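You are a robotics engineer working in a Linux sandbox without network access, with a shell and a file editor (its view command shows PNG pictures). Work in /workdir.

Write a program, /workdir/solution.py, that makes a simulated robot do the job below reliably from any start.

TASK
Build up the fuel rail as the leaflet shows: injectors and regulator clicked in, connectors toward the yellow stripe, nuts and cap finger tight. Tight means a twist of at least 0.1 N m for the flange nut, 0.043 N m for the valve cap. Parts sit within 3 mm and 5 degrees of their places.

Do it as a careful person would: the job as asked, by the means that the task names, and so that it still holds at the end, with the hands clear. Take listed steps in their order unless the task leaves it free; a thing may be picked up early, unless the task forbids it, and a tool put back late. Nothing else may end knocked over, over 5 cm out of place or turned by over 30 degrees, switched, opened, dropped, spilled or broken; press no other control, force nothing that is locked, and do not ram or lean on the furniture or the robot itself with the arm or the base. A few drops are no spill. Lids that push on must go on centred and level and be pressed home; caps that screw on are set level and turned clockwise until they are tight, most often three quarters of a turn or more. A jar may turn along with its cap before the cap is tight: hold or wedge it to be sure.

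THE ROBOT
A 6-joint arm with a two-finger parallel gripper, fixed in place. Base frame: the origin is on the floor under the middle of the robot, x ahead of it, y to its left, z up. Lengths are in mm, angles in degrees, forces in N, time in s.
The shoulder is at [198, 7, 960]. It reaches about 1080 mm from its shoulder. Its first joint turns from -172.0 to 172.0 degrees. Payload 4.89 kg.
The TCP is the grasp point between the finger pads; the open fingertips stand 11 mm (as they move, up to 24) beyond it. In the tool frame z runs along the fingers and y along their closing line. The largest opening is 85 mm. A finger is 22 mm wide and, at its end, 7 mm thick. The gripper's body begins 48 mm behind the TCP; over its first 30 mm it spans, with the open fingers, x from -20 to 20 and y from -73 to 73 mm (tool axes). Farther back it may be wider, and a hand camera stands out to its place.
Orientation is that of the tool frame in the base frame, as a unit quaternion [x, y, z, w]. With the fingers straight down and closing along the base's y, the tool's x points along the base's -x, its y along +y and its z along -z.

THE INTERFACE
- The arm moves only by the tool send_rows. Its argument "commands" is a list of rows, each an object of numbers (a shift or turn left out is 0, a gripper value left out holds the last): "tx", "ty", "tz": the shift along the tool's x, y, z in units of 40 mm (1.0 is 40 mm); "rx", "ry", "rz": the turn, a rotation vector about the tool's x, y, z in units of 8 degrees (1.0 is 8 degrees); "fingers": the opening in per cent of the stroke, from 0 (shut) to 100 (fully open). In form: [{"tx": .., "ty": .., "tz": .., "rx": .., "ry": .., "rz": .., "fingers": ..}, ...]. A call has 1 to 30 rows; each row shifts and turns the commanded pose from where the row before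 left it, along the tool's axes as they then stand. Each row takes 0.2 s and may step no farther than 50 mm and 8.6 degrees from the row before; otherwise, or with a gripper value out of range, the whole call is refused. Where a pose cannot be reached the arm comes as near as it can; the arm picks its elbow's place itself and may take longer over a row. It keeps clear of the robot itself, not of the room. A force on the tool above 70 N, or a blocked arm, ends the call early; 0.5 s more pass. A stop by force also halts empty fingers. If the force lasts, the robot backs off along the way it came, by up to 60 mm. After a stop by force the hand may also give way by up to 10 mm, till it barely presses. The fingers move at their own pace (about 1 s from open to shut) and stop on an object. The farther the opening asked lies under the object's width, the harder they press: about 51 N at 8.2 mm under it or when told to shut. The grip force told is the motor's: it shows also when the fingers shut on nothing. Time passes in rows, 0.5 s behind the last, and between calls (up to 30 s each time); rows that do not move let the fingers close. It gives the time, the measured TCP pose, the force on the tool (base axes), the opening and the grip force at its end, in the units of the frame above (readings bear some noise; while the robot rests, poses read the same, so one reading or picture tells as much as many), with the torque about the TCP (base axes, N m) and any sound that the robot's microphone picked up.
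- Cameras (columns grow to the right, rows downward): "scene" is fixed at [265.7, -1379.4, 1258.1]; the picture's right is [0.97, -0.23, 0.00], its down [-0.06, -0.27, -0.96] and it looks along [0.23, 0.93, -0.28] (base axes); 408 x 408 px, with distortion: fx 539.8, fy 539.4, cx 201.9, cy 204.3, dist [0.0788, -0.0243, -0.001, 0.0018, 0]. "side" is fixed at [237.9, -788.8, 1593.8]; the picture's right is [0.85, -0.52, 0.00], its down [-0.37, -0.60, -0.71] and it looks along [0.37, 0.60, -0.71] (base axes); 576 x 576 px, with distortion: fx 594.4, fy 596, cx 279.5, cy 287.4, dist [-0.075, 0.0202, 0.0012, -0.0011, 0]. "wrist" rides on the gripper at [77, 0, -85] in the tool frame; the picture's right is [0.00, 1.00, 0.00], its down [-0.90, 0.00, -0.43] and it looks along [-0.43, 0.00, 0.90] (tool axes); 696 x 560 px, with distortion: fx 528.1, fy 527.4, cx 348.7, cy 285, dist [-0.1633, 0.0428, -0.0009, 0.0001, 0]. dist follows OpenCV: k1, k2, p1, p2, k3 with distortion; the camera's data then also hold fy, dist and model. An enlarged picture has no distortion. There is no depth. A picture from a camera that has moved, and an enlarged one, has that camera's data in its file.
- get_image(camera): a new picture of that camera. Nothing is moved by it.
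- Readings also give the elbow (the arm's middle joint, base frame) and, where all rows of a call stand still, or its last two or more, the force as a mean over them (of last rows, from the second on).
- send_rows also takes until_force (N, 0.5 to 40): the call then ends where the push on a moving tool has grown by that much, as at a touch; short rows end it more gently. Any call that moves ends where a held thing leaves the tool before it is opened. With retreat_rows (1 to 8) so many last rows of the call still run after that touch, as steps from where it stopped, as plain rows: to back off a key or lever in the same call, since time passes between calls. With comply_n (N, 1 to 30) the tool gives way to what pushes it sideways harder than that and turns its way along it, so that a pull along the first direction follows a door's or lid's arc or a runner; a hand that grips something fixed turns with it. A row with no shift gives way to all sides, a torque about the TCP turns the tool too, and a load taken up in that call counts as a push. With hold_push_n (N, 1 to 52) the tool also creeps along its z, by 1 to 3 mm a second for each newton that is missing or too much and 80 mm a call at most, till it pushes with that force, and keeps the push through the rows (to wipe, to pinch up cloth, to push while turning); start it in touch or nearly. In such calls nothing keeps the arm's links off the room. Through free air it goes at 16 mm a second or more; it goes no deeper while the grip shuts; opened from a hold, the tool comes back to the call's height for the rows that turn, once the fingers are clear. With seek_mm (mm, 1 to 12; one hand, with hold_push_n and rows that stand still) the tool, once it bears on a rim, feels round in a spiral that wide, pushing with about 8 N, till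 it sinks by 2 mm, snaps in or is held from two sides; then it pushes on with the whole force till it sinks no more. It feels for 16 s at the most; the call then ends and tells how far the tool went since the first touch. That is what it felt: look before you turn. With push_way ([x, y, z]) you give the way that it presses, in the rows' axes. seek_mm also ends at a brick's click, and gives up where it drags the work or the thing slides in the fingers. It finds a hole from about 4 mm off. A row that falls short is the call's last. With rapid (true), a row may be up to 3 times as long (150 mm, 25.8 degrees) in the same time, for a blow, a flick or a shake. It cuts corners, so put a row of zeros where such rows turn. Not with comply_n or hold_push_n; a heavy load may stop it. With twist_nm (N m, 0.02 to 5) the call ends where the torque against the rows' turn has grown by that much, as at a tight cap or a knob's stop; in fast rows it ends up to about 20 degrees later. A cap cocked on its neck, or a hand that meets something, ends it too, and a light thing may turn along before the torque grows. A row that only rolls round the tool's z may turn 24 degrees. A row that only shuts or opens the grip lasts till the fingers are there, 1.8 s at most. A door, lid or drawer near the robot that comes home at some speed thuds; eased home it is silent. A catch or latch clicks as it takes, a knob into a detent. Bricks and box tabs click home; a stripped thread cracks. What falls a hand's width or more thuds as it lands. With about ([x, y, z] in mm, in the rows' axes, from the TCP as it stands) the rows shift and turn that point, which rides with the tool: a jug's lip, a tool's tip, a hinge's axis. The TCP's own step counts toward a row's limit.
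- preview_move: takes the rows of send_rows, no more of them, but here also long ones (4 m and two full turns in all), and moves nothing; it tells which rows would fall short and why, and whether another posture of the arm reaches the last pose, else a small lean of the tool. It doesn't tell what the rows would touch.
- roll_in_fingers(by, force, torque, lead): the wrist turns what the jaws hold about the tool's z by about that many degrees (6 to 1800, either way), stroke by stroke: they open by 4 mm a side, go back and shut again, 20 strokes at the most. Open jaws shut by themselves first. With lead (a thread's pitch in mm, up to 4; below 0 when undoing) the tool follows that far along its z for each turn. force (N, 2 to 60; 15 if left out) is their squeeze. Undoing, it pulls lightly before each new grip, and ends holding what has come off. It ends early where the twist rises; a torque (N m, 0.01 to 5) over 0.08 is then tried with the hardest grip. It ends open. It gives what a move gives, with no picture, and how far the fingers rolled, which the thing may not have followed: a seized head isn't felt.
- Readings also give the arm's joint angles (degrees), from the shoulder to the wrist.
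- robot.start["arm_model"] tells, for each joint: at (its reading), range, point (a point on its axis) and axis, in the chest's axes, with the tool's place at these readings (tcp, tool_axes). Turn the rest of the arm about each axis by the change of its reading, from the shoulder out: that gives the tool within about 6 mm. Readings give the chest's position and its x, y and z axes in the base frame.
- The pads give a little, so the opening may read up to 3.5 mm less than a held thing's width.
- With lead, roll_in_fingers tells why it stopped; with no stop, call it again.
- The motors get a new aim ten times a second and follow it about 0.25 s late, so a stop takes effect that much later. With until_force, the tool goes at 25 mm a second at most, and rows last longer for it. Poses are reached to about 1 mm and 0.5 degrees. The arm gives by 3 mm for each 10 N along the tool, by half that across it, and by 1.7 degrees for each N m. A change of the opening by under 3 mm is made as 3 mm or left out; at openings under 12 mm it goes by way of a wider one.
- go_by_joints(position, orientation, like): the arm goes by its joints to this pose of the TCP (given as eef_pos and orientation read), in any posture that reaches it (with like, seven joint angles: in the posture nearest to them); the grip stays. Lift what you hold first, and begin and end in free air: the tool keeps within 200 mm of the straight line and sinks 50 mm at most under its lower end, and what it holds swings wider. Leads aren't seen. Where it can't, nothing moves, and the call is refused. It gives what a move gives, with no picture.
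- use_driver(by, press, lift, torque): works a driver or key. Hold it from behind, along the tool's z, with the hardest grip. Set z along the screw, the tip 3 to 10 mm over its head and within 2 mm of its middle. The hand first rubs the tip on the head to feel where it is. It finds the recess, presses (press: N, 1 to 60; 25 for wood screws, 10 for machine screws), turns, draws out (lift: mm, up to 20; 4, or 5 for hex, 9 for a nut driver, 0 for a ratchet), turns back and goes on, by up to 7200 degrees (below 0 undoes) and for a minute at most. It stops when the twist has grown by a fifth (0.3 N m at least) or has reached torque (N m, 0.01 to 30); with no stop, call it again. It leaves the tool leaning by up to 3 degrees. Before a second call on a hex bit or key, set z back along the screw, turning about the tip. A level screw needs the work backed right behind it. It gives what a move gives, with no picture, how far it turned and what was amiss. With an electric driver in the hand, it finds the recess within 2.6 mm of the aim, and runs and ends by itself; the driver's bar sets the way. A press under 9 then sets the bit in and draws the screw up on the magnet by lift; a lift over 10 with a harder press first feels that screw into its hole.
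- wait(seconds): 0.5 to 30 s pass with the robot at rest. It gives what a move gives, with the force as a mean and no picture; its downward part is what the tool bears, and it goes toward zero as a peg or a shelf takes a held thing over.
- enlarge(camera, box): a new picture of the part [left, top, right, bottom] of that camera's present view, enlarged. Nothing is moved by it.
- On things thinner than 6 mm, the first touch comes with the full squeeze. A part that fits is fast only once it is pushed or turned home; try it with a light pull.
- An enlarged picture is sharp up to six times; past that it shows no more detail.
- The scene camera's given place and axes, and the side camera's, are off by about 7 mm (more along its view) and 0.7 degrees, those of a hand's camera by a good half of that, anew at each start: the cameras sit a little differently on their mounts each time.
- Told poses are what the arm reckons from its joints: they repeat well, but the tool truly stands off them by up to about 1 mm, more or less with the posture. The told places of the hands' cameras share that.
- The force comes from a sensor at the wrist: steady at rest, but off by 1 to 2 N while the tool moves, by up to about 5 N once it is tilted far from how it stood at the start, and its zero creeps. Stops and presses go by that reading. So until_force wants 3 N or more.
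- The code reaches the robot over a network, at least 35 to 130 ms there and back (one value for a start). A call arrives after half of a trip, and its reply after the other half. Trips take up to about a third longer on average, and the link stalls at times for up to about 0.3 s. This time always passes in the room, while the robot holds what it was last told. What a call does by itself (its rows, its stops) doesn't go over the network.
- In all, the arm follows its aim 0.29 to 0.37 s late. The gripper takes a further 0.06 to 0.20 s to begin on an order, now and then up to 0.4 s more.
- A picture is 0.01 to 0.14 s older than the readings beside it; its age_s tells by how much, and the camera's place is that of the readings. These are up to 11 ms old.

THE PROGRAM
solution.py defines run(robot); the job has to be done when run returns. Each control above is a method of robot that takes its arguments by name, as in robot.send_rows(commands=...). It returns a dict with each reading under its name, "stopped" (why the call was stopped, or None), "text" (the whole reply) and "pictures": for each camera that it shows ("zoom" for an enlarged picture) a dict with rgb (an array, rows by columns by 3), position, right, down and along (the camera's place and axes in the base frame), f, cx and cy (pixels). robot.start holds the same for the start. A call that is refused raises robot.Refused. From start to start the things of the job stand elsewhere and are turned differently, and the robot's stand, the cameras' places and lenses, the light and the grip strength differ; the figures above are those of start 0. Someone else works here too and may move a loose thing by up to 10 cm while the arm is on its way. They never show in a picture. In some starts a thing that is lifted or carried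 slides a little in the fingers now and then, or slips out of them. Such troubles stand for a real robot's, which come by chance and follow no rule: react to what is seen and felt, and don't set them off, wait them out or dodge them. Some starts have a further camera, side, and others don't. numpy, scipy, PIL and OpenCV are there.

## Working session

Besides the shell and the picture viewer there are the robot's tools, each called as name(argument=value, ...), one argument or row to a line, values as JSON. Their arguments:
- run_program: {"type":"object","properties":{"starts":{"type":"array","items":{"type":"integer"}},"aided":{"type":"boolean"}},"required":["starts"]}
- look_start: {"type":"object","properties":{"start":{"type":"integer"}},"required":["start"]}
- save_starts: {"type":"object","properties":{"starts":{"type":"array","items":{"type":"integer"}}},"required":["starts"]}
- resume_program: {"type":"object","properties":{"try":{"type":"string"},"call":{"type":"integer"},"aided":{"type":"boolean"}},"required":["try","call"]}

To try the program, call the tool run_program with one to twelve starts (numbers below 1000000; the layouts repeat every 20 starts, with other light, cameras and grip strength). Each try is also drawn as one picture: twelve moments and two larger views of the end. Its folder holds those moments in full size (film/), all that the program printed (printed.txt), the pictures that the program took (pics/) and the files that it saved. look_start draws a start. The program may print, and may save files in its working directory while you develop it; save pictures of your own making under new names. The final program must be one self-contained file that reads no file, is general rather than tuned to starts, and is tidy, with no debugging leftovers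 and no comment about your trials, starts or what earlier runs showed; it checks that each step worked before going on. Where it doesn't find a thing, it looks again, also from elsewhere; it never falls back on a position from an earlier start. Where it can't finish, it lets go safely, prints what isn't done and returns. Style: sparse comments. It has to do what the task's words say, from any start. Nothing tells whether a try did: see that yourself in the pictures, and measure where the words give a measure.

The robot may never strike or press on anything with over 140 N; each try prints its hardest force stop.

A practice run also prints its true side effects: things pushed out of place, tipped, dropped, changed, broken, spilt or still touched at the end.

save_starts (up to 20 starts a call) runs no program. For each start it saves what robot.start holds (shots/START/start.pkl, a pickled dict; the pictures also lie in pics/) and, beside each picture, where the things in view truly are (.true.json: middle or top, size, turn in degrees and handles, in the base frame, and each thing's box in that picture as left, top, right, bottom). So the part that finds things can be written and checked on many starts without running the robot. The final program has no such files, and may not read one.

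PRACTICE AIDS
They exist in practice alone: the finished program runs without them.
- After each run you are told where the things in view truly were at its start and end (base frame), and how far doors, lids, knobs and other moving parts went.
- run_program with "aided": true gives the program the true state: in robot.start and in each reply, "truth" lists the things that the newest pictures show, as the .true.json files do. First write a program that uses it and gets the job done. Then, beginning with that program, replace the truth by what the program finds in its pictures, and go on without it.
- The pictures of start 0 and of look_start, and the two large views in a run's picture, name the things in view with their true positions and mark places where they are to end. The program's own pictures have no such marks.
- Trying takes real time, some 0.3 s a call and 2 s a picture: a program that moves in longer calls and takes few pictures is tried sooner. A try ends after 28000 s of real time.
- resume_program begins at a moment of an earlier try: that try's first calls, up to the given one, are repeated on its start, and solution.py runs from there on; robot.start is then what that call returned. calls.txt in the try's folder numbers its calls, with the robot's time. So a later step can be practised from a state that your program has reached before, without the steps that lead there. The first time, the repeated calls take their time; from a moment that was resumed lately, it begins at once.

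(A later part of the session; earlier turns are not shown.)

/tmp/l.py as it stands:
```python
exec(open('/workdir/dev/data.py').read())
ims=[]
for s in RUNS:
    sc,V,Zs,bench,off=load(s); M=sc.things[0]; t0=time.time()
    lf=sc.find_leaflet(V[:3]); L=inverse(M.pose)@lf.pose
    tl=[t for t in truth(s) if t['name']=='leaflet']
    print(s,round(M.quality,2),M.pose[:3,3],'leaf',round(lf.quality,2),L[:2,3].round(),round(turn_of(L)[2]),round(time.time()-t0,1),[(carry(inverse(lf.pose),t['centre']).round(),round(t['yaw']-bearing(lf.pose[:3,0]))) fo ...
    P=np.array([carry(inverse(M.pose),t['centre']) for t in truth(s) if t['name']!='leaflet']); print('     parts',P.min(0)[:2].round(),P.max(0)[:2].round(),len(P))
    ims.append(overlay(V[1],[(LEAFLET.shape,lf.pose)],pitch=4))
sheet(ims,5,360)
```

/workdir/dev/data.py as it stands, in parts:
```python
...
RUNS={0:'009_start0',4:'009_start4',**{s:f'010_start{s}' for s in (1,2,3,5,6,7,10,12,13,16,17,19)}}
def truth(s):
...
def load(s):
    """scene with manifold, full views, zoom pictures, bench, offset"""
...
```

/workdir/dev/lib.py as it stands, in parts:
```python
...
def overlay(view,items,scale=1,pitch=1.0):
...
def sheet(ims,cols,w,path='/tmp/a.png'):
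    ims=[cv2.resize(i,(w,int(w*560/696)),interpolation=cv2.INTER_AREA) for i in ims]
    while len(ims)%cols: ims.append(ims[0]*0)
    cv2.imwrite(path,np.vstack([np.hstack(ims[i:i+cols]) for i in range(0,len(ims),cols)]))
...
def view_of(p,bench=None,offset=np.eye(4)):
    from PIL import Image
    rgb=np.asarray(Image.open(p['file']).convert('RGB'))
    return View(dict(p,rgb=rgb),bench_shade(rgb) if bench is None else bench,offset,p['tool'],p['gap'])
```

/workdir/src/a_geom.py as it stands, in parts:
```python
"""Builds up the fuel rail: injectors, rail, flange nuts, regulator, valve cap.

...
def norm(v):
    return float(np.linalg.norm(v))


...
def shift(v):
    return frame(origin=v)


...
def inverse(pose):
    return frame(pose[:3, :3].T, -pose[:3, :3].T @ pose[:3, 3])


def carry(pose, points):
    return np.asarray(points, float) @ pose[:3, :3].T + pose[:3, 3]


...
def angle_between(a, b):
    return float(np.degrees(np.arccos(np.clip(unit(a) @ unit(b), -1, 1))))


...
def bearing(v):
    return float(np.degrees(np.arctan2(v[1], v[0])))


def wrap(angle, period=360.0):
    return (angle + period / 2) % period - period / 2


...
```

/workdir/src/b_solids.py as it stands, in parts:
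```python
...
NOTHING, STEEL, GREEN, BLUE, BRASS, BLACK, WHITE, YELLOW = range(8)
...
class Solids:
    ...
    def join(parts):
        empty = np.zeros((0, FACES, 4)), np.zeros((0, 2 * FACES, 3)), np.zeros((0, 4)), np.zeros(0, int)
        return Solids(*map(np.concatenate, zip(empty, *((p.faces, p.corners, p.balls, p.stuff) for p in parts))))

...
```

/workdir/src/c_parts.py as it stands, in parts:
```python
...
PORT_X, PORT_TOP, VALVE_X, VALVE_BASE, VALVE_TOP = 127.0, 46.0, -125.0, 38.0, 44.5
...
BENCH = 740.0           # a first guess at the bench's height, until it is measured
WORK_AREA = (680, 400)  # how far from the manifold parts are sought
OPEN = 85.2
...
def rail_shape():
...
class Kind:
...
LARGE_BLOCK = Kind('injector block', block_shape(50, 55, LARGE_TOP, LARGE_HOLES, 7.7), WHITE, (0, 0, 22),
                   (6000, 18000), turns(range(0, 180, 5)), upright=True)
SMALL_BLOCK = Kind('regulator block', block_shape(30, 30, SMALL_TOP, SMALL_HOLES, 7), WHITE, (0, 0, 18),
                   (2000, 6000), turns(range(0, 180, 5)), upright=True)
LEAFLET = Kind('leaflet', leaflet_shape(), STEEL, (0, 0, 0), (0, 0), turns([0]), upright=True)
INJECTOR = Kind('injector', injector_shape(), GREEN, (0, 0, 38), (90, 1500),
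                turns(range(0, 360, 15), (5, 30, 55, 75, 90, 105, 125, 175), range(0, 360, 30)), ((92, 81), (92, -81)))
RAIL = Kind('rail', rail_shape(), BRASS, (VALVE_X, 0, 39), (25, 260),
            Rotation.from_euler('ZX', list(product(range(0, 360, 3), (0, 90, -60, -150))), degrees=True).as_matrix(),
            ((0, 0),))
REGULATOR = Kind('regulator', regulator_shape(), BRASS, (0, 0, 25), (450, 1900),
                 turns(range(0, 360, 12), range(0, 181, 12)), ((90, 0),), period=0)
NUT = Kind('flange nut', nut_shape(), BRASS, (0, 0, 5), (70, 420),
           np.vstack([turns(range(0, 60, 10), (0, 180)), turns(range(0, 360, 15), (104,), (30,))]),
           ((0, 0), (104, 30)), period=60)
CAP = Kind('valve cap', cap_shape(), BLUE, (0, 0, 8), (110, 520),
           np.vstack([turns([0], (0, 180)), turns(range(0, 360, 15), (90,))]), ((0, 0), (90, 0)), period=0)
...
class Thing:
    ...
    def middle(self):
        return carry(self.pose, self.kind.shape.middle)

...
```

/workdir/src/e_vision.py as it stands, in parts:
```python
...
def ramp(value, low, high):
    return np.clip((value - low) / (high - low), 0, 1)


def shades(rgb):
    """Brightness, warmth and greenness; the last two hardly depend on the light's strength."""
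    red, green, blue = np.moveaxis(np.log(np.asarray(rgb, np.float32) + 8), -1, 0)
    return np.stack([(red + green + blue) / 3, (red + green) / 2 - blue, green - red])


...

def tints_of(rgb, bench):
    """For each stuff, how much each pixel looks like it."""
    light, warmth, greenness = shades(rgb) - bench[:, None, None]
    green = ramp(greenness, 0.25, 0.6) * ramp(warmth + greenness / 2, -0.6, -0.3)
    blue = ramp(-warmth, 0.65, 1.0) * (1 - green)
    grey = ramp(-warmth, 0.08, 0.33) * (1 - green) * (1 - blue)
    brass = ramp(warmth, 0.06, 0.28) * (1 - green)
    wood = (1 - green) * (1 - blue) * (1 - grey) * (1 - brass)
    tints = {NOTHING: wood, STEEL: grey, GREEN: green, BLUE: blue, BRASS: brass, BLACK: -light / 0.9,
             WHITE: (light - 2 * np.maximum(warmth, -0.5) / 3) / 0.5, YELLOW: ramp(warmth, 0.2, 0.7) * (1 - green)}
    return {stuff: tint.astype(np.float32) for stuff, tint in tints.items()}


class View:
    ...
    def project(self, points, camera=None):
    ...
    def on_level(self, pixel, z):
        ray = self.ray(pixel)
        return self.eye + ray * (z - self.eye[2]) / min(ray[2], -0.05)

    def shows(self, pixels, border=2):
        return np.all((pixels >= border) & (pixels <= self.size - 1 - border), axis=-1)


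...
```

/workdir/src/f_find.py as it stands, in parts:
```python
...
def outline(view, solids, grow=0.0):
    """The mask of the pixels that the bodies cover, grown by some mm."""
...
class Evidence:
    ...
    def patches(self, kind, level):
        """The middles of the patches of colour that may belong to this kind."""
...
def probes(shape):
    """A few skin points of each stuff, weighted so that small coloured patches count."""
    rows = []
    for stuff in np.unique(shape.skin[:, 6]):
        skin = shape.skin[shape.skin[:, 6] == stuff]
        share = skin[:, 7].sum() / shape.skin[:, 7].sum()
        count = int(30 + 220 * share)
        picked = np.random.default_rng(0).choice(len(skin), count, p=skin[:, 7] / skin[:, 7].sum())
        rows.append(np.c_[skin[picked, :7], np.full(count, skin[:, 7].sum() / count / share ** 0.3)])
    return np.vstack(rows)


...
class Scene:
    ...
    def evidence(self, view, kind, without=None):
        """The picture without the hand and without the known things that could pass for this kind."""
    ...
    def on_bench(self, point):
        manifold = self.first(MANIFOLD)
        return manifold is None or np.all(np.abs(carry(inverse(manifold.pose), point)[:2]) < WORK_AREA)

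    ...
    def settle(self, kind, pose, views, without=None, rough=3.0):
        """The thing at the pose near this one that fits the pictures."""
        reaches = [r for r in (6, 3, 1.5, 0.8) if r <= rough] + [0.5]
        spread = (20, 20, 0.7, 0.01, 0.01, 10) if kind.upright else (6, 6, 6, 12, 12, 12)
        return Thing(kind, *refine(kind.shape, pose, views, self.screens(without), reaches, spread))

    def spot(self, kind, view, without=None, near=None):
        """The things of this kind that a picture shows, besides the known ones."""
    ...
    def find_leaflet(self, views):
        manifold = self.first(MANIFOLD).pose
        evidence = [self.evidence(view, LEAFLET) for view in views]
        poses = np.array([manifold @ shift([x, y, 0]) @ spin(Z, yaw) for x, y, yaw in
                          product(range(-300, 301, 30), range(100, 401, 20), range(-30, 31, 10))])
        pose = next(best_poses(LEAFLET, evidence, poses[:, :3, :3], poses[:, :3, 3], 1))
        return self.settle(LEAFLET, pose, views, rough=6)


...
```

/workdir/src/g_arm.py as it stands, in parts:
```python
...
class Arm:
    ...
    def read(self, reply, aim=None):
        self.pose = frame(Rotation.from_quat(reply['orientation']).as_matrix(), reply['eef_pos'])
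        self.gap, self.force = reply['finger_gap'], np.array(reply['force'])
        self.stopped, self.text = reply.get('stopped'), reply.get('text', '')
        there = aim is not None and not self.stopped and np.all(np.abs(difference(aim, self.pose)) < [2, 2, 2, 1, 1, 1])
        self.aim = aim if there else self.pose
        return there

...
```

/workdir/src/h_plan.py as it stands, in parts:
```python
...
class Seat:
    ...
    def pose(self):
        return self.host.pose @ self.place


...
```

View /tmp/a.png

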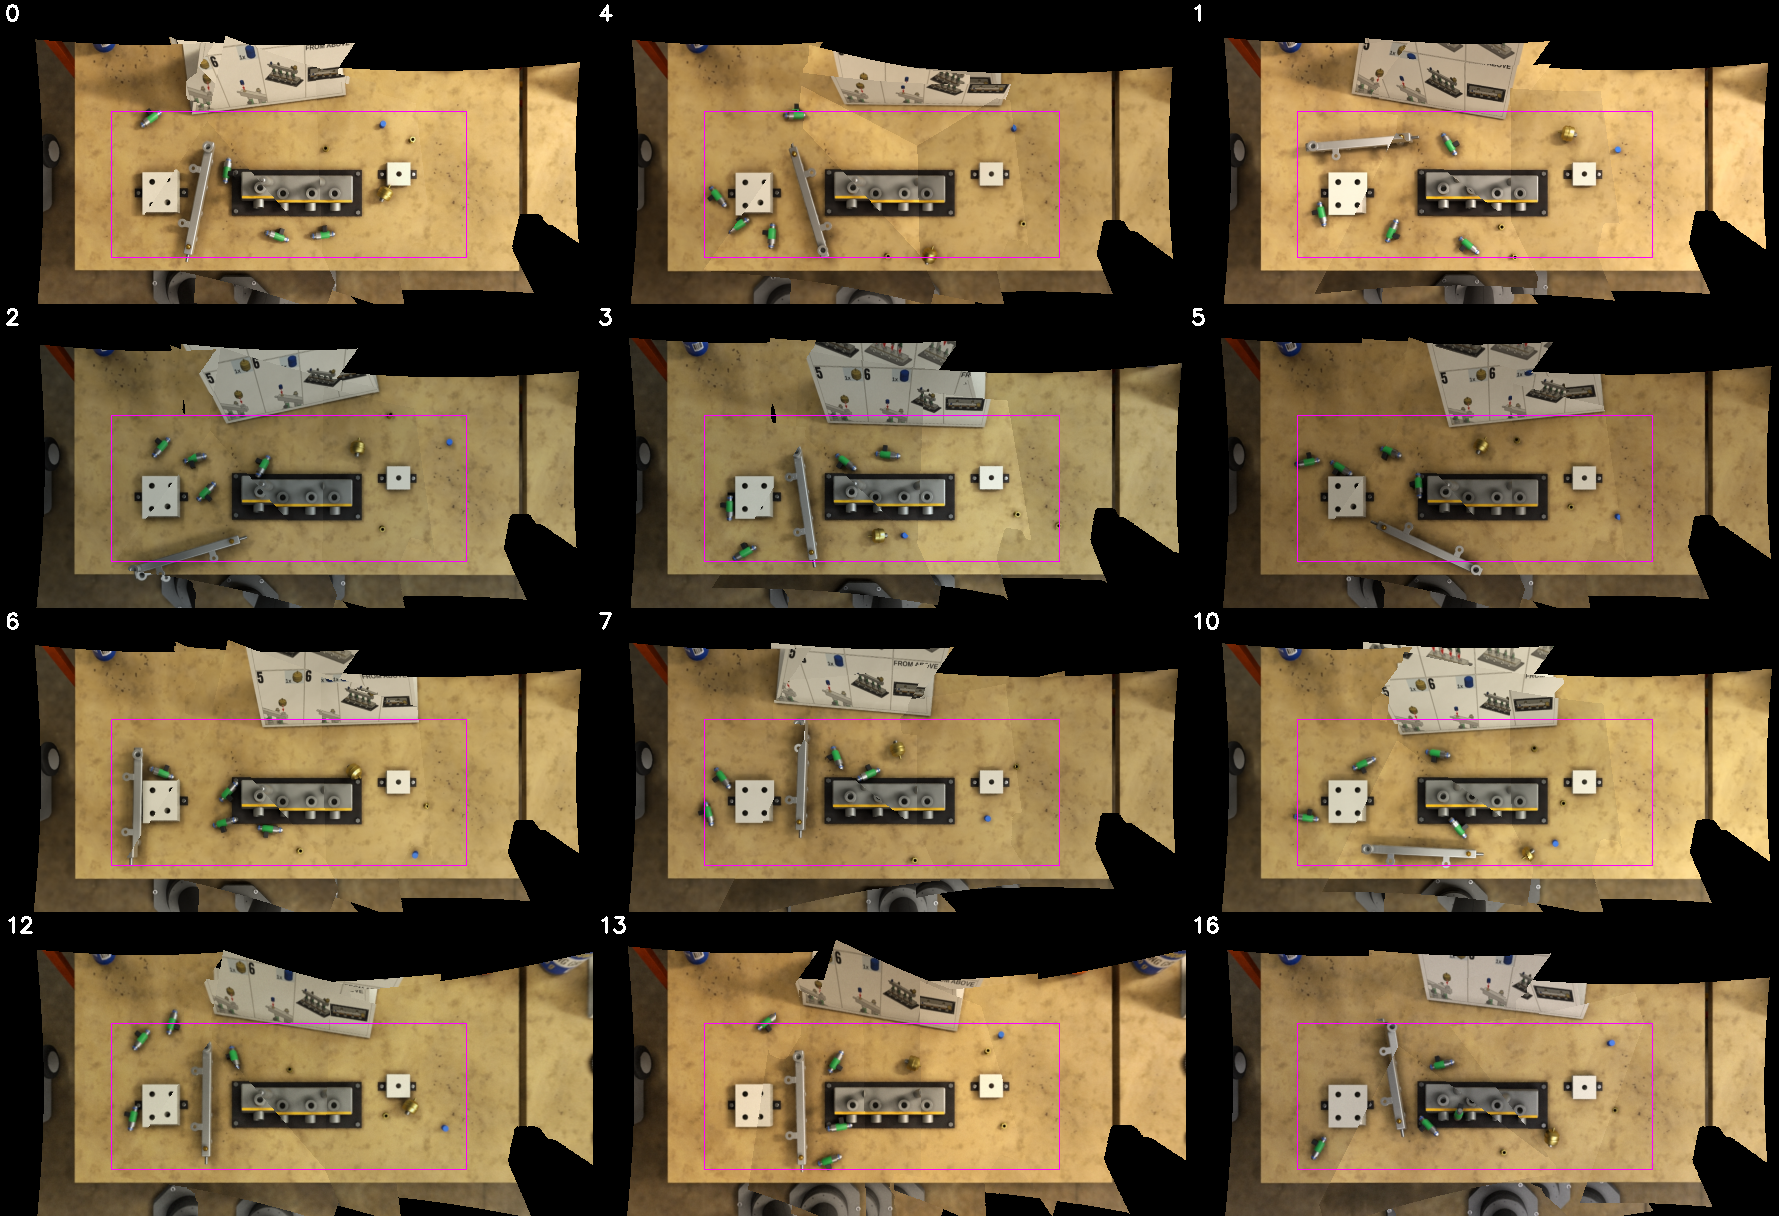

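```bash
cd /workdir && python3 - <<'E'
p='src/e_vision.py'; s=open(p).read()
s=s.replace('''def tints_of(rgb, bench):
    """For each stuff, how much each pixel looks like it."""
    light, warmth, greenness = shades(rgb) - bench[:, None, None]
''','''def lighting(rgb, bench):
    """The shade that the bench has around each pixel, in this picture's light and exposure."""
    off = shades(cv2.resize(rgb, None, fx=1 / 8, fy=1 / 8, interpolation=cv2.INTER_AREA)) - bench[:, None, None]
    wood = (np.abs(off[1] + 0.17 * off[0]) < 0.1) & (np.abs(off[2]) < 0.1) & (off[0] > -0.75)
    sums = cv2.GaussianBlur(np.dstack([*(off * wood), wood]), (0, 0), 9)
    return np.moveaxis(cv2.resize(bench + sums[..., :3] / (sums[..., 3:] + 0.02), rgb.shape[1::-1]), -1, 0)


def tints_of(rgb, bench):
    """For each stuff, how much each pixel looks like it."""
    light, warmth, greenness = shades(rgb) - lighting(rgb, bench)
''')
open(p,'w').write(s)
p='src/f_find.py'; s=open(p).read()
s=s.replace("        count = int(30 + 220 * share)\n","        count = int(30 + share * max(220, skin[:, 7].sum() / 120))\n")
s=s.replace("range(-300, 301, 30), range(100, 401, 20), range(-30, 31, 10))","range(-240, 241, 40), range(140, 321, 20), range(-24, 25, 8))")
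s=s.replace("        return self.settle(LEAFLET, pose, views, rough=6)","        return self.settle(LEAFLET, pose, views, rough=12)")
s=s.replace("reaches = [r for r in (6, 3, 1.5, 0.8) if r <= rough]","reaches = [r for r in (12, 6, 3, 1.5, 0.8) if r <= rough]")
s=s.replace("""        return manifold is None or np.all(np.abs(carry(inverse(manifold.pose), point)[:2]) < WORK_AREA)""",
"""        if manifold is None:
            return True
        x, y, _ = carry(inverse(manifold.pose), point)
        return abs(x) < WORK_SIDE and WORK_FRONT < y < WORK_BACK""")
open(p,'w').write(s)
p='src/c_parts.py'; s=open(p).read()
s=s.replace("WORK_AREA = (680, 400)  # how far from the manifold parts are sought","WORK_SIDE, WORK_FRONT, WORK_BACK = 640, -240, 350  # the clear part of the bench around the manifold")
s=s.replace("""RAIL = Kind('rail', rail_shape(), BRASS, (VALVE_X, 0, 39), (25, 260),
            Rotation.from_euler('ZX', list(product(range(0, 360, 3), (0, 90, -60, -150))), degrees=True).as_matrix(),
            ((0, 0),))""","""RAIL = Kind('rail', rail_shape(), STEEL, (0, 0, 26), (2000, 14000),
            Rotation.from_euler('ZX', list(product(range(0, 360, 3), (0, 90, -60, -150))), degrees=True).as_matrix(),
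            ((0, 0),), leeway=(range(-90, 91, 30), (0,)))""")
open(p,'w').write(s)
E
rm /tmp/cal*.pkl; sed -i 's/^    P=np.array(\[carry.*//' /tmp/l.py; python3 /tmp/l.py
```

```text
0 0.67 [ 610.56 -170.88  739.23] leaf 0.61 [-77. 238.] 7 1.0 []
4 0.69 [ 758.58 -119.91  737.98] leaf 0.71 [ 89. 239.] -1 1.2 [(array([  1.,  95., 135.]), 0)]
1 0.76 [610.16 -19.87 738.93] leaf 0.4 [-121.  229.] -10 0.9 []
2 0.72 [ 560.32 -120.08  739.18] leaf 0.57 [ 13. 241.] 12 1.1 []
3 0.74 [ 418.88 -445.55  739.29] leaf 0.64 [ 44. 195.] -2 0.9 [(array([  2.,  93., 134.]), -1)]
5 0.71 [ 560.42 -120.38  738.72] leaf 0.64 [119. 210.] 6 1.0 [(array([  0.,  94., 134.]), 0)]
6 0.7 [ 609.84 -169.5   738.49] leaf 0.45 [114. 206.] 2 1.1 [(array([  5.,  94., 135.]), 0)]
7 0.73 [659.57  79.14 738.49] leaf 0.56 [-96. 247.] -5 1.0 []
10 0.72 [559.83 -70.51 738.44] leaf 0.64 [-11. 192.] 3 1.0 [(array([  2.,  94., 135.]), 0)]
12 0.63 [ 759.71 -170.04  738.25] leaf 0.59 [-18. 214.] -9 0.9 [(array([  8.,  94., 135.]), 0)]
13 0.68 [ 659.27 -219.82  737.76] leaf 0.76 [  1. 230.] -10 1.2 [(array([-27.,  94., 135.]), 0)]
16 0.68 [710.26 129.81 737.2 ] leaf 0.57 [ 51. 260.] -7 1.1 [(array([  8.,  93., 136.]), 1)]
17 0.76 [ 759.75 -220.56  739.04] leaf 0.74 [ 28. 233.] 7 1.0 [(array([  2.,  94., 134.]), 0)]
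19 0.46 [710.97 -71.44 737.83] leaf 0.41 [ 32. 167.] 5 1.0 []
```

```bash
cd /workdir && cat > /tmp/r.py <<'E'
exec(open('/workdir/dev/data.py').read())
NAME={INJECTOR:'green injector',RAIL:'fuel rail',REGULATOR:'pressure regulator',NUT:'flange nut',CAP:'valve cap'}
for s in RUNS:
    if s==19: continue
    sc,V,Zs,bench,off=load(s); M=sc.things[0]; T=truth(s); t0=time.time()
    sc.things.append(sc.find_leaflet(V)); line=f'{s}:'
    for kind in (LARGE_BLOCK,SMALL_BLOCK,RAIL):
        c=sorted([t for v in V[3:] for t in sc.spot(kind,v)],key=lambda t:-t.quality)
        if c: sc.things.append(c[0])
        line+=f' {kind.name[:3]} '+','.join('%.2f'%t.quality for t in c[:3])
        if c and kind is RAIL:
            t=[t for t in T if t['name']=='fuel rail'][0]; line+=' err %s tilt %d yaw %.0f'%((c[0].middle-t['centre']).round(),angle_between(c[0].pose[:3,2],Z),wrap(bearing(c[0].pose[:3,0])-t['yaw']))
        elif c: line+=' %s'%carry(inverse(M.pose),c[0].middle).round()
    for kind in (REGULATOR,INJECTOR,NUT,CAP):
        P=[v.on_level(px,sc.level+12) for v in V[3:] for px in sc.evidence(v,kind).patches(kind,sc.level+12)]; P=[p for p in P if sc.on_bench(p)]
        tt=[np.array(t['centre']) for t in T if t['name']==NAME[kind]]
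        hits=[sum(norm((p-c)[:2])<20 for p in P) for c in tt]
        line+=f' | {kind.name[:3]} {"".join(map(str,hits))} false {len(P)-sum(hits)}'
    print(line,round(time.time()-t0,1))
E
python3 /tmp/r.py
```

```text
0: inj 0.77 [-366.    0.   11.] reg 0.83,0.03,0.02 [270.  50.   9.] rai 0.63,0.14,0.02 err [ 0. -1. -1.] tilt 3 yaw -1 | reg 2 false 0 | inj 2211 false 0 | fla 21 false 0 | val 2 false 0 3.3
4: inj 0.78,0.60 [-366.   -1.   11.] reg 0.77,0.69,0.04 [270.  51.   9.] rai 0.51,0.16,0.07 err [-1.  1. -2.] tilt 0 yaw 1 | reg 1 false 0 | inj 2212 false 0 | fla 22 false 0 | val 1 false 0 3.5
1: inj 0.85 [-365.    0.   11.] reg 0.88,0.73,0.20 [270.  50.   9.] rai 0.54,0.07,0.06 err [ 0.  0. -1.] tilt 1 yaw -0 | reg 2 false 0 | inj 2211 false 0 | fla 20 false 0 | val 1 false 0 3.8
2: inj 0.77 [-366.    1.   11.] reg 0.77,0.71 [270.  50.   9.] rai 0.11,0.06,0.04 err [14. 20. -1.] tilt 10 yaw -179 | reg 2 false 0 | inj 2112 false 0 | fla 22 false 3 | val 1 false 0 3.5
3: inj 0.81 [-366.    1.   11.] reg 0.89,0.02,0.01 [270.  50.   9.] rai 0.57,0.55,0.01 err [ 0.  1. -4.] tilt 5 yaw 0 | reg 1 false 0 | inj 1111 false 0 | fla 11 false 0 | val 2 false 0 3.1
5: inj 0.71 [-366.    0.   11.] reg 0.80,0.76,0.03 [270.  50.   9.] rai 0.33,0.28,0.09 err [-12. -21.  -3.] tilt 164 yaw -179 | reg 1 false 0 | inj 1221 false 0 | fla 22 false 3 | val 1 false 0 3.5
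6: inj 0.68 [-364.   -0.   11.] reg 0.84 [270.  51.   9.] rai 0.41 err [ 0.  0. -2.] tilt 7 yaw -0 | reg 2 false 0 | inj 1122 false 0 | fla 11 false 0 | val 1 false 0 2.4
7: inj 0.84 [-365.    0.   11.] reg 0.78,0.05,0.01 [270.  50.   9.] rai 0.44,0.29,0.02 err [-1.  2. -3.] tilt 1 yaw -0 | reg 2 false 0 | inj 1211 false 0 | fla 01 false 0 | val 2 false 0 3.2
10: inj 0.70 [-365.    0.   11.] reg 0.70,0.58,0.02 [269.  49.   9.] rai 0.31,0.23,0.04 err [-4.  3. -2.] tilt 18 yaw -3 | reg 0 false 0 | inj 1121 false 0 | fla 22 false 0 | val 1 false 0 3.6
12: inj 0.43 [-365.   -0.   11.] reg 0.56,0.51,0.02 [270.  51.   9.] rai 0.54,0.47,0.07 err [-1. -1. -2.] tilt 6 yaw 1 | reg 2 false 0 | inj 2112 false 0 | fla 12 false 2 | val 1 false 0 3.2
13: inj 0.53 [-366.   -0.   11.] reg 0.77,0.70,0.03 [270.  50.   9.] rai 0.37,0.36,0.08 err [-0. -1. -1.] tilt 2 yaw 1 | reg 2 false 0 | inj 2222 false 0 | fla 22 false 1 | val 2 false 0 3.2
16: inj 0.64 [-365.   -1.   11.] reg 0.68,0.64,0.00 [270.  52.   9.] rai 0.43,0.28,0.09 err [22. -8.  1.] tilt 87 yaw -180 | reg 1 false 0 | inj 1221 false 0 | fla 11 false 3 | val 1 false 0 3.1
17: inj 0.94 [-365.    1.   11.] reg 0.97,0.85,0.04 [270.  50.   9.] rai 0.52,0.27,0.07 err [-0. -0. -2.] tilt 0 yaw 0 | reg 2 false 0 | inj 2121 false 0 | fla 22 false 1 | val 2 false 0 3.1
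```

```bash
cd /workdir && cat > /tmp/n.py <<'E'
exec(open('/workdir/dev/data.py').read())
rows=[]
for s in (0,1,2,4,7,10,12,13,16,17):
    sc,V,Zs,bench,off=load(s); T=truth(s); row=[]
    for t in T:
        if t['name'] in('flange nut','pressure regulator'):
            r=18 if 'nut' in t['name'] else 36
            vs=[v for v in V if v.shows(v.project(np.array(t['centre'])),r) and not outline(v,v.hand)[tuple(v.project(np.array(t['centre'])).astype(int)[::-1])]][-2:]
            for v in (vs*2)[:2]:
                u=v.project(np.array(t['centre'])).astype(int); sl=np.s_[u[1]-r:u[1]+r,u[0]-r:u[0]+r]
                a=v.rgb[sl][...,::-1]; b=np.dstack([v.tints[STEEL][sl],v.tints[BRASS][sl],np.clip(v.tints[BLACK][sl],0,1)])*255
                row.append(np.hstack([cv2.resize(x,(90,90),interpolation=cv2.INTER_CUBIC) for x in (a,b)]))
    rows.append(np.hstack((row+[row[0]*0]*6)[:6]))
cv2.imwrite('/tmp/a.png',np.vstack(rows).clip(0,255).astype(np.uint8))
E
python3 /tmp/n.py
```

```text
(no output)
```

View /tmp/a.png

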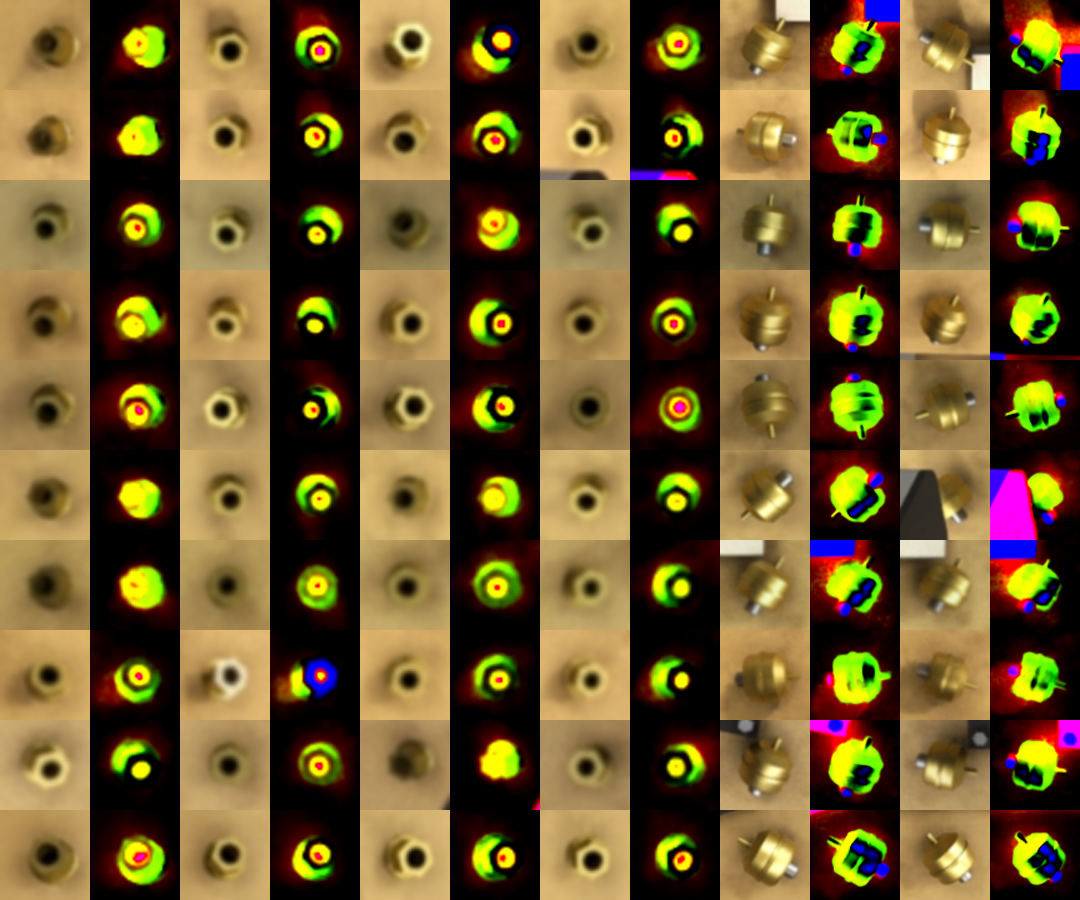

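```bash
cd /workdir && cat > /tmp/n2.py <<'E'
exec(open('/workdir/dev/data.py').read())
ims=[]
for s in (0,1,2,7,10,13,16,17):
    sc,V,Zs,bench,off=load(s); T=truth(s); B=[];W=[]
    for v in V:
        o=shades(v.rgb)-lighting(v.rgb,bench); hand=outline(v,v.hand,3)
        for t in T:
            if t['name'] in('flange nut','pressure regulator'):
                c=np.array(t['centre']); u=v.project(c); k=v.focal[0]/norm(c-v.eye)
                if not v.shows(u,40) or hand[int(u[1]),int(u[0])]: continue
                yy,xx=np.mgrid[:560,:696]; d=np.hypot(xx-u[0],yy-u[1])/k; r=6.5 if 'nut' in t['name'] else 13
                B.append(o[:,d<r].T)
                if 'nut' in t['name']: W.append(o[:,(d>13)&(d<30)&~hand].T)
    B,W=np.vstack(B),np.vstack(W)
    for ax in (1,2):
        im=np.zeros((220,220,3),np.uint8)
        for A,col in ((W[::3],(255,128,0)),(B,(0,220,255))):
            x=np.clip(140+A[:,0]*100,0,219).astype(int); y=np.clip(130-A[:,ax]*(200 if ax==1 else 400),0,219).astype(int); im[y,x]=col
        im[130,:]=90; im[:,140]=90; im[:,0]=255; ims.append(im)
cv2.imwrite('/tmp/a.png',np.vstack([np.hstack(ims[0::2]),np.hstack(ims[1::2])]))
E
python3 /tmp/n2.py
```

```text
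(no output)
```

View /tmp/a.png

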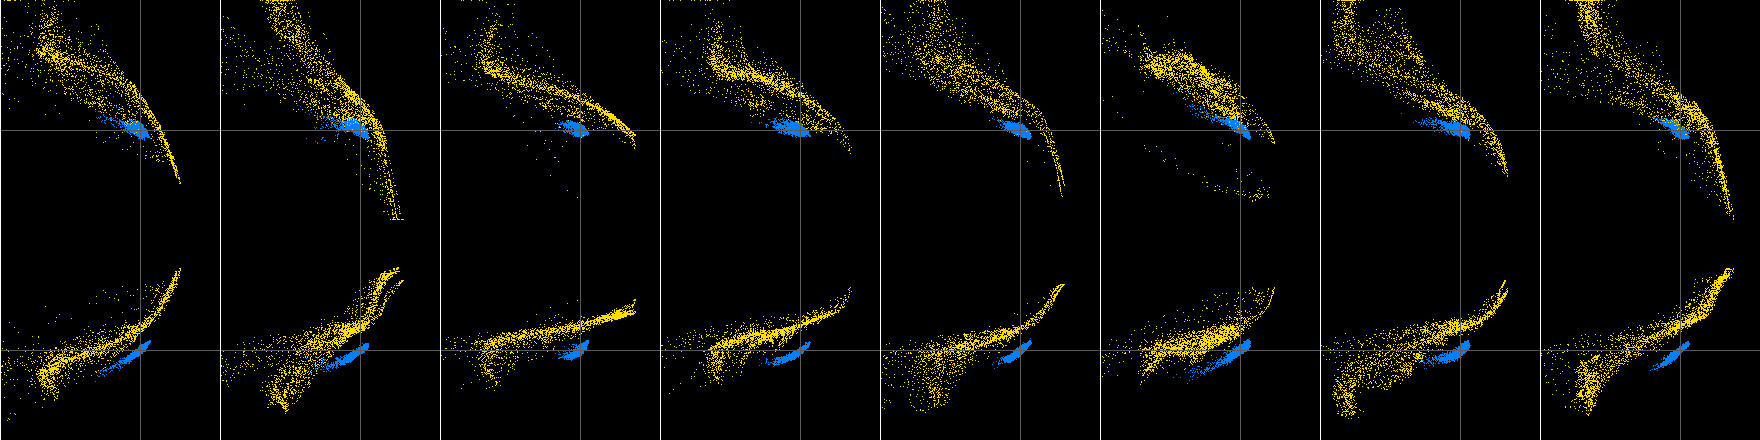

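```bash
cd /workdir && python3 - <<'E'
p='src/e_vision.py'; s=open(p).read()
s=s.replace("    brass = ramp(warmth, 0.06, 0.28) * (1 - green)\n","    brass = ramp(greenness + 0.4 * warmth - 0.08 * light, 0.025, 0.08) * ramp(warmth, -0.25, -0.08) * (1 - green)\n")
s=s.replace("WHITE: (light - 2 * np.maximum(warmth, -0.5) / 3) / 0.5, YELLOW: ramp(warmth, 0.2, 0.7) * (1 - green)}","WHITE: (light - 2 * np.maximum(warmth, -0.5) / 3) / 0.5, YELLOW: ramp(warmth, 0.05, 0.6) * (1 - green)}")
open(p,'w').write(s)
p='src/c_parts.py'; s=open(p).read()
s=s.replace("(0, 0, 5), (70, 420)","(0, 0, 5), (45, 480)").replace("(450, 1900)","(450, 2400)")
open(p,'w').write(s)
E
cat > /tmp/z.py <<'E'
exec(open('/workdir/dev/data.py').read())
NAME={INJECTOR:'green injector',RAIL:'fuel rail',REGULATOR:'pressure regulator',NUT:'flange nut',CAP:'valve cap'}
KINDS=[k for k in NAME if k.name.split()[-1][:3] in sys.argv[1].split(',')]
ims=[]
for s in RUNS:
    if s==19: continue
    sc,V,Zs,bench,off=load(s); M=sc.things[0]; T=truth(s); t0=time.time()
    for k,x in ((LARGE_BLOCK,[-365,0,0]),(SMALL_BLOCK,[270,50,0])): sc.things.append(Thing(k,M.pose@shift(x)))
    Z_=[view_of(p,bench,off) for p in Zs]; line=f'{s}:'
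    for kind in KINDS:
      for t in T:
        if t['name']!=NAME[kind]: continue
        c=np.array(t['centre']); d=[norm(v.project(c)-v.size/2) for v in Z_]
        if min(d)>120: line+=' [nozoom]'; continue
        v=Z_[np.argmin(d)]; f=[x for x in sc.spot(kind,v) if norm(x.middle-c)<30]
        if not f: line+=' [MISS]'; ims.append(overlay(v,[])); continue
        x=f[0]; tilt=angle_between(x.pose[:3,2],Z); e=norm((x.middle-c)[:2]); bad=abs(tilt-t['tilt'])>10 or e>4 or x.quality<0.45
        line+=' [%.2f e%.0f z%.0f t%.0f/%d%s]'%(x.quality,e,x.middle[2]-c[2],tilt,t['tilt'],' BAD'*int(bad))
        if bad: ims.append(overlay(v,[(kind.shape,x.pose)],pitch=0.8))
    print(line,round(time.time()-t0,1))
if ims: sheet(ims[:15],5,340)
E
python3 /tmp/z.py inj,reg,nut,cap
```

```text
0: [0.81 e1 z-2 t93/92] [0.23 e4 z8 t103/92 BAD] [0.23 e7 z17 t62/92 BAD] [0.78 e1 z-3 t92/92] [0.25 e4 z3 t35/87 BAD] [0.53 e3 z-0 t3/0] [0.71 e1 z-0 t1/0] [0.76 e1 z-2 t0/0] 2.8
4: [0.52 e1 z-0 t92/92] [0.78 e1 z-2 t92/92] [0.76 e0 z-0 t92/92] [0.64 e5 z-0 t91/92 BAD] [0.16 e2 z5 t12/90 BAD] [0.85 e2 z0 t1/0] [0.69 e2 z-2 t1/0] [0.76 e1 z-3 t0/0] 2.7
1: [0.36 e3 z5 t102/92 BAD] [0.76 e7 z-3 t90/92 BAD] [0.77 e1 z-1 t91/92] [0.77 e4 z-4 t91/92 BAD] [0.28 e2 z3 t41/90 BAD] [0.43 e1 z-2 t5/0 BAD] [0.15 e2 z-1 t34/0 BAD] [0.80 e1 z-2 t1/0] 2.7
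2: [0.75 e1 z-1 t92/92] [0.32 e2 z5 t123/104 BAD] [0.59 e1 z2 t94/92] [0.21 e4 z10 t108/92 BAD] [0.20 e1 z-1 t95/90 BAD] [0.63 e2 z0 t1/0] [0.71 e0 z0 t1/0] [0.78 e1 z-1 t0/0] 2.4
3: [0.79 e2 z-1 t92/92] [0.26 e4 z13 t57/92 BAD] [0.79 e2 z1 t86/87] [0.72 e2 z4 t92/92] [0.59 e1 z-1 t90/90] [0.64 e2 z-0 t1/0] [0.73 e3 z-4 t179/0 BAD] [0.80 e2 z-1 t0/0] 2.6
5: [0.80 e0 z-1 t92/92] [0.25 e2 z5 t97/92 BAD] [0.80 e6 z-5 t92/92 BAD] [0.72 e2 z-2 t92/92] [0.28 e1 z0 t68/90 BAD] [0.64 e1 z-0 t1/0] [0.79 e2 z0 t1/0] [0.89 e1 z-2 t0/0] 2.5
6: [0.84 e1 z-2 t92/92] [0.33 e13 z5 t69/92 BAD] [0.76 e1 z-2 t107/108] [0.46 e8 z1 t103/104 BAD] [0.25 e1 z-1 t52/67 BAD] [0.86 e1 z-0 t1/0] [0.81 e0 z0 t0/0] [0.78 e2 z-3 t0/0] 2.5
7: [0.79 e8 z-7 t92/92 BAD] [0.27 e4 z12 t58/92 BAD] [0.49 e2 z-5 t81/92 BAD] [0.37 e4 z-1 t81/106 BAD] [0.31 e1 z3 t77/90 BAD] [nozoom] [0.76 e2 z-1 t0/0] [0.83 e2 z-2 t0/0] 2.3
10: [0.78 e1 z-1 t92/92] [0.78 e2 z-2 t92/92] [0.24 e2 z12 t56/92 BAD] [0.73 e1 z-2 t107/106] [nozoom] [0.81 e1 z-1 t1/0] [0.77 e1 z-1 t1/0] [0.77 e2 z-3 t1/0] 2.2
12: [0.73 e1 z-4 t92/92] [0.78 e1 z-1 t90/91] [0.32 e2 z2 t72/92 BAD] [0.78 e1 z-3 t92/92] [0.19 e3 z2 t27/90 BAD] [0.67 e2 z-3 t177/0 BAD] [0.68 e0 z-0 t0/0] [0.72 e1 z-2 t1/0] 2.4
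13: [0.78 e1 z-4 t93/92] [0.51 e2 z6 t96/92] [0.72 e1 z-4 t92/92] [0.24 e3 z3 t100/92 BAD] [0.26 e1 z4 t50/90 BAD] [0.60 e2 z-4 t177/0 BAD] [0.65 e1 z-1 t2/0] [0.65 e0 z-4 t0/0] 2.9
16: [0.75 e2 z-1 t91/92] [0.75 e0 z-2 t92/92] [0.81 e10 z-9 t89/90 BAD] [0.66 e12 z1 t8/8 BAD] [0.20 e1 z2 t19/90 BAD] [0.76 e1 z-2 t0/0] [0.69 e0 z-3 t2/0] [0.78 e2 z-4 t0/0] 2.7
17: [0.25 e2 z6 t54/92 BAD] [0.75 e1 z-1 t77/77] [nozoom] [0.31 e5 z17 t64/92 BAD] [0.63 e1 z1 t90/90] [0.51 e1 z-1 t1/0] [0.80 e1 z1 t0/0] [0.93 e2 z-3 t9/0] 2.2
```

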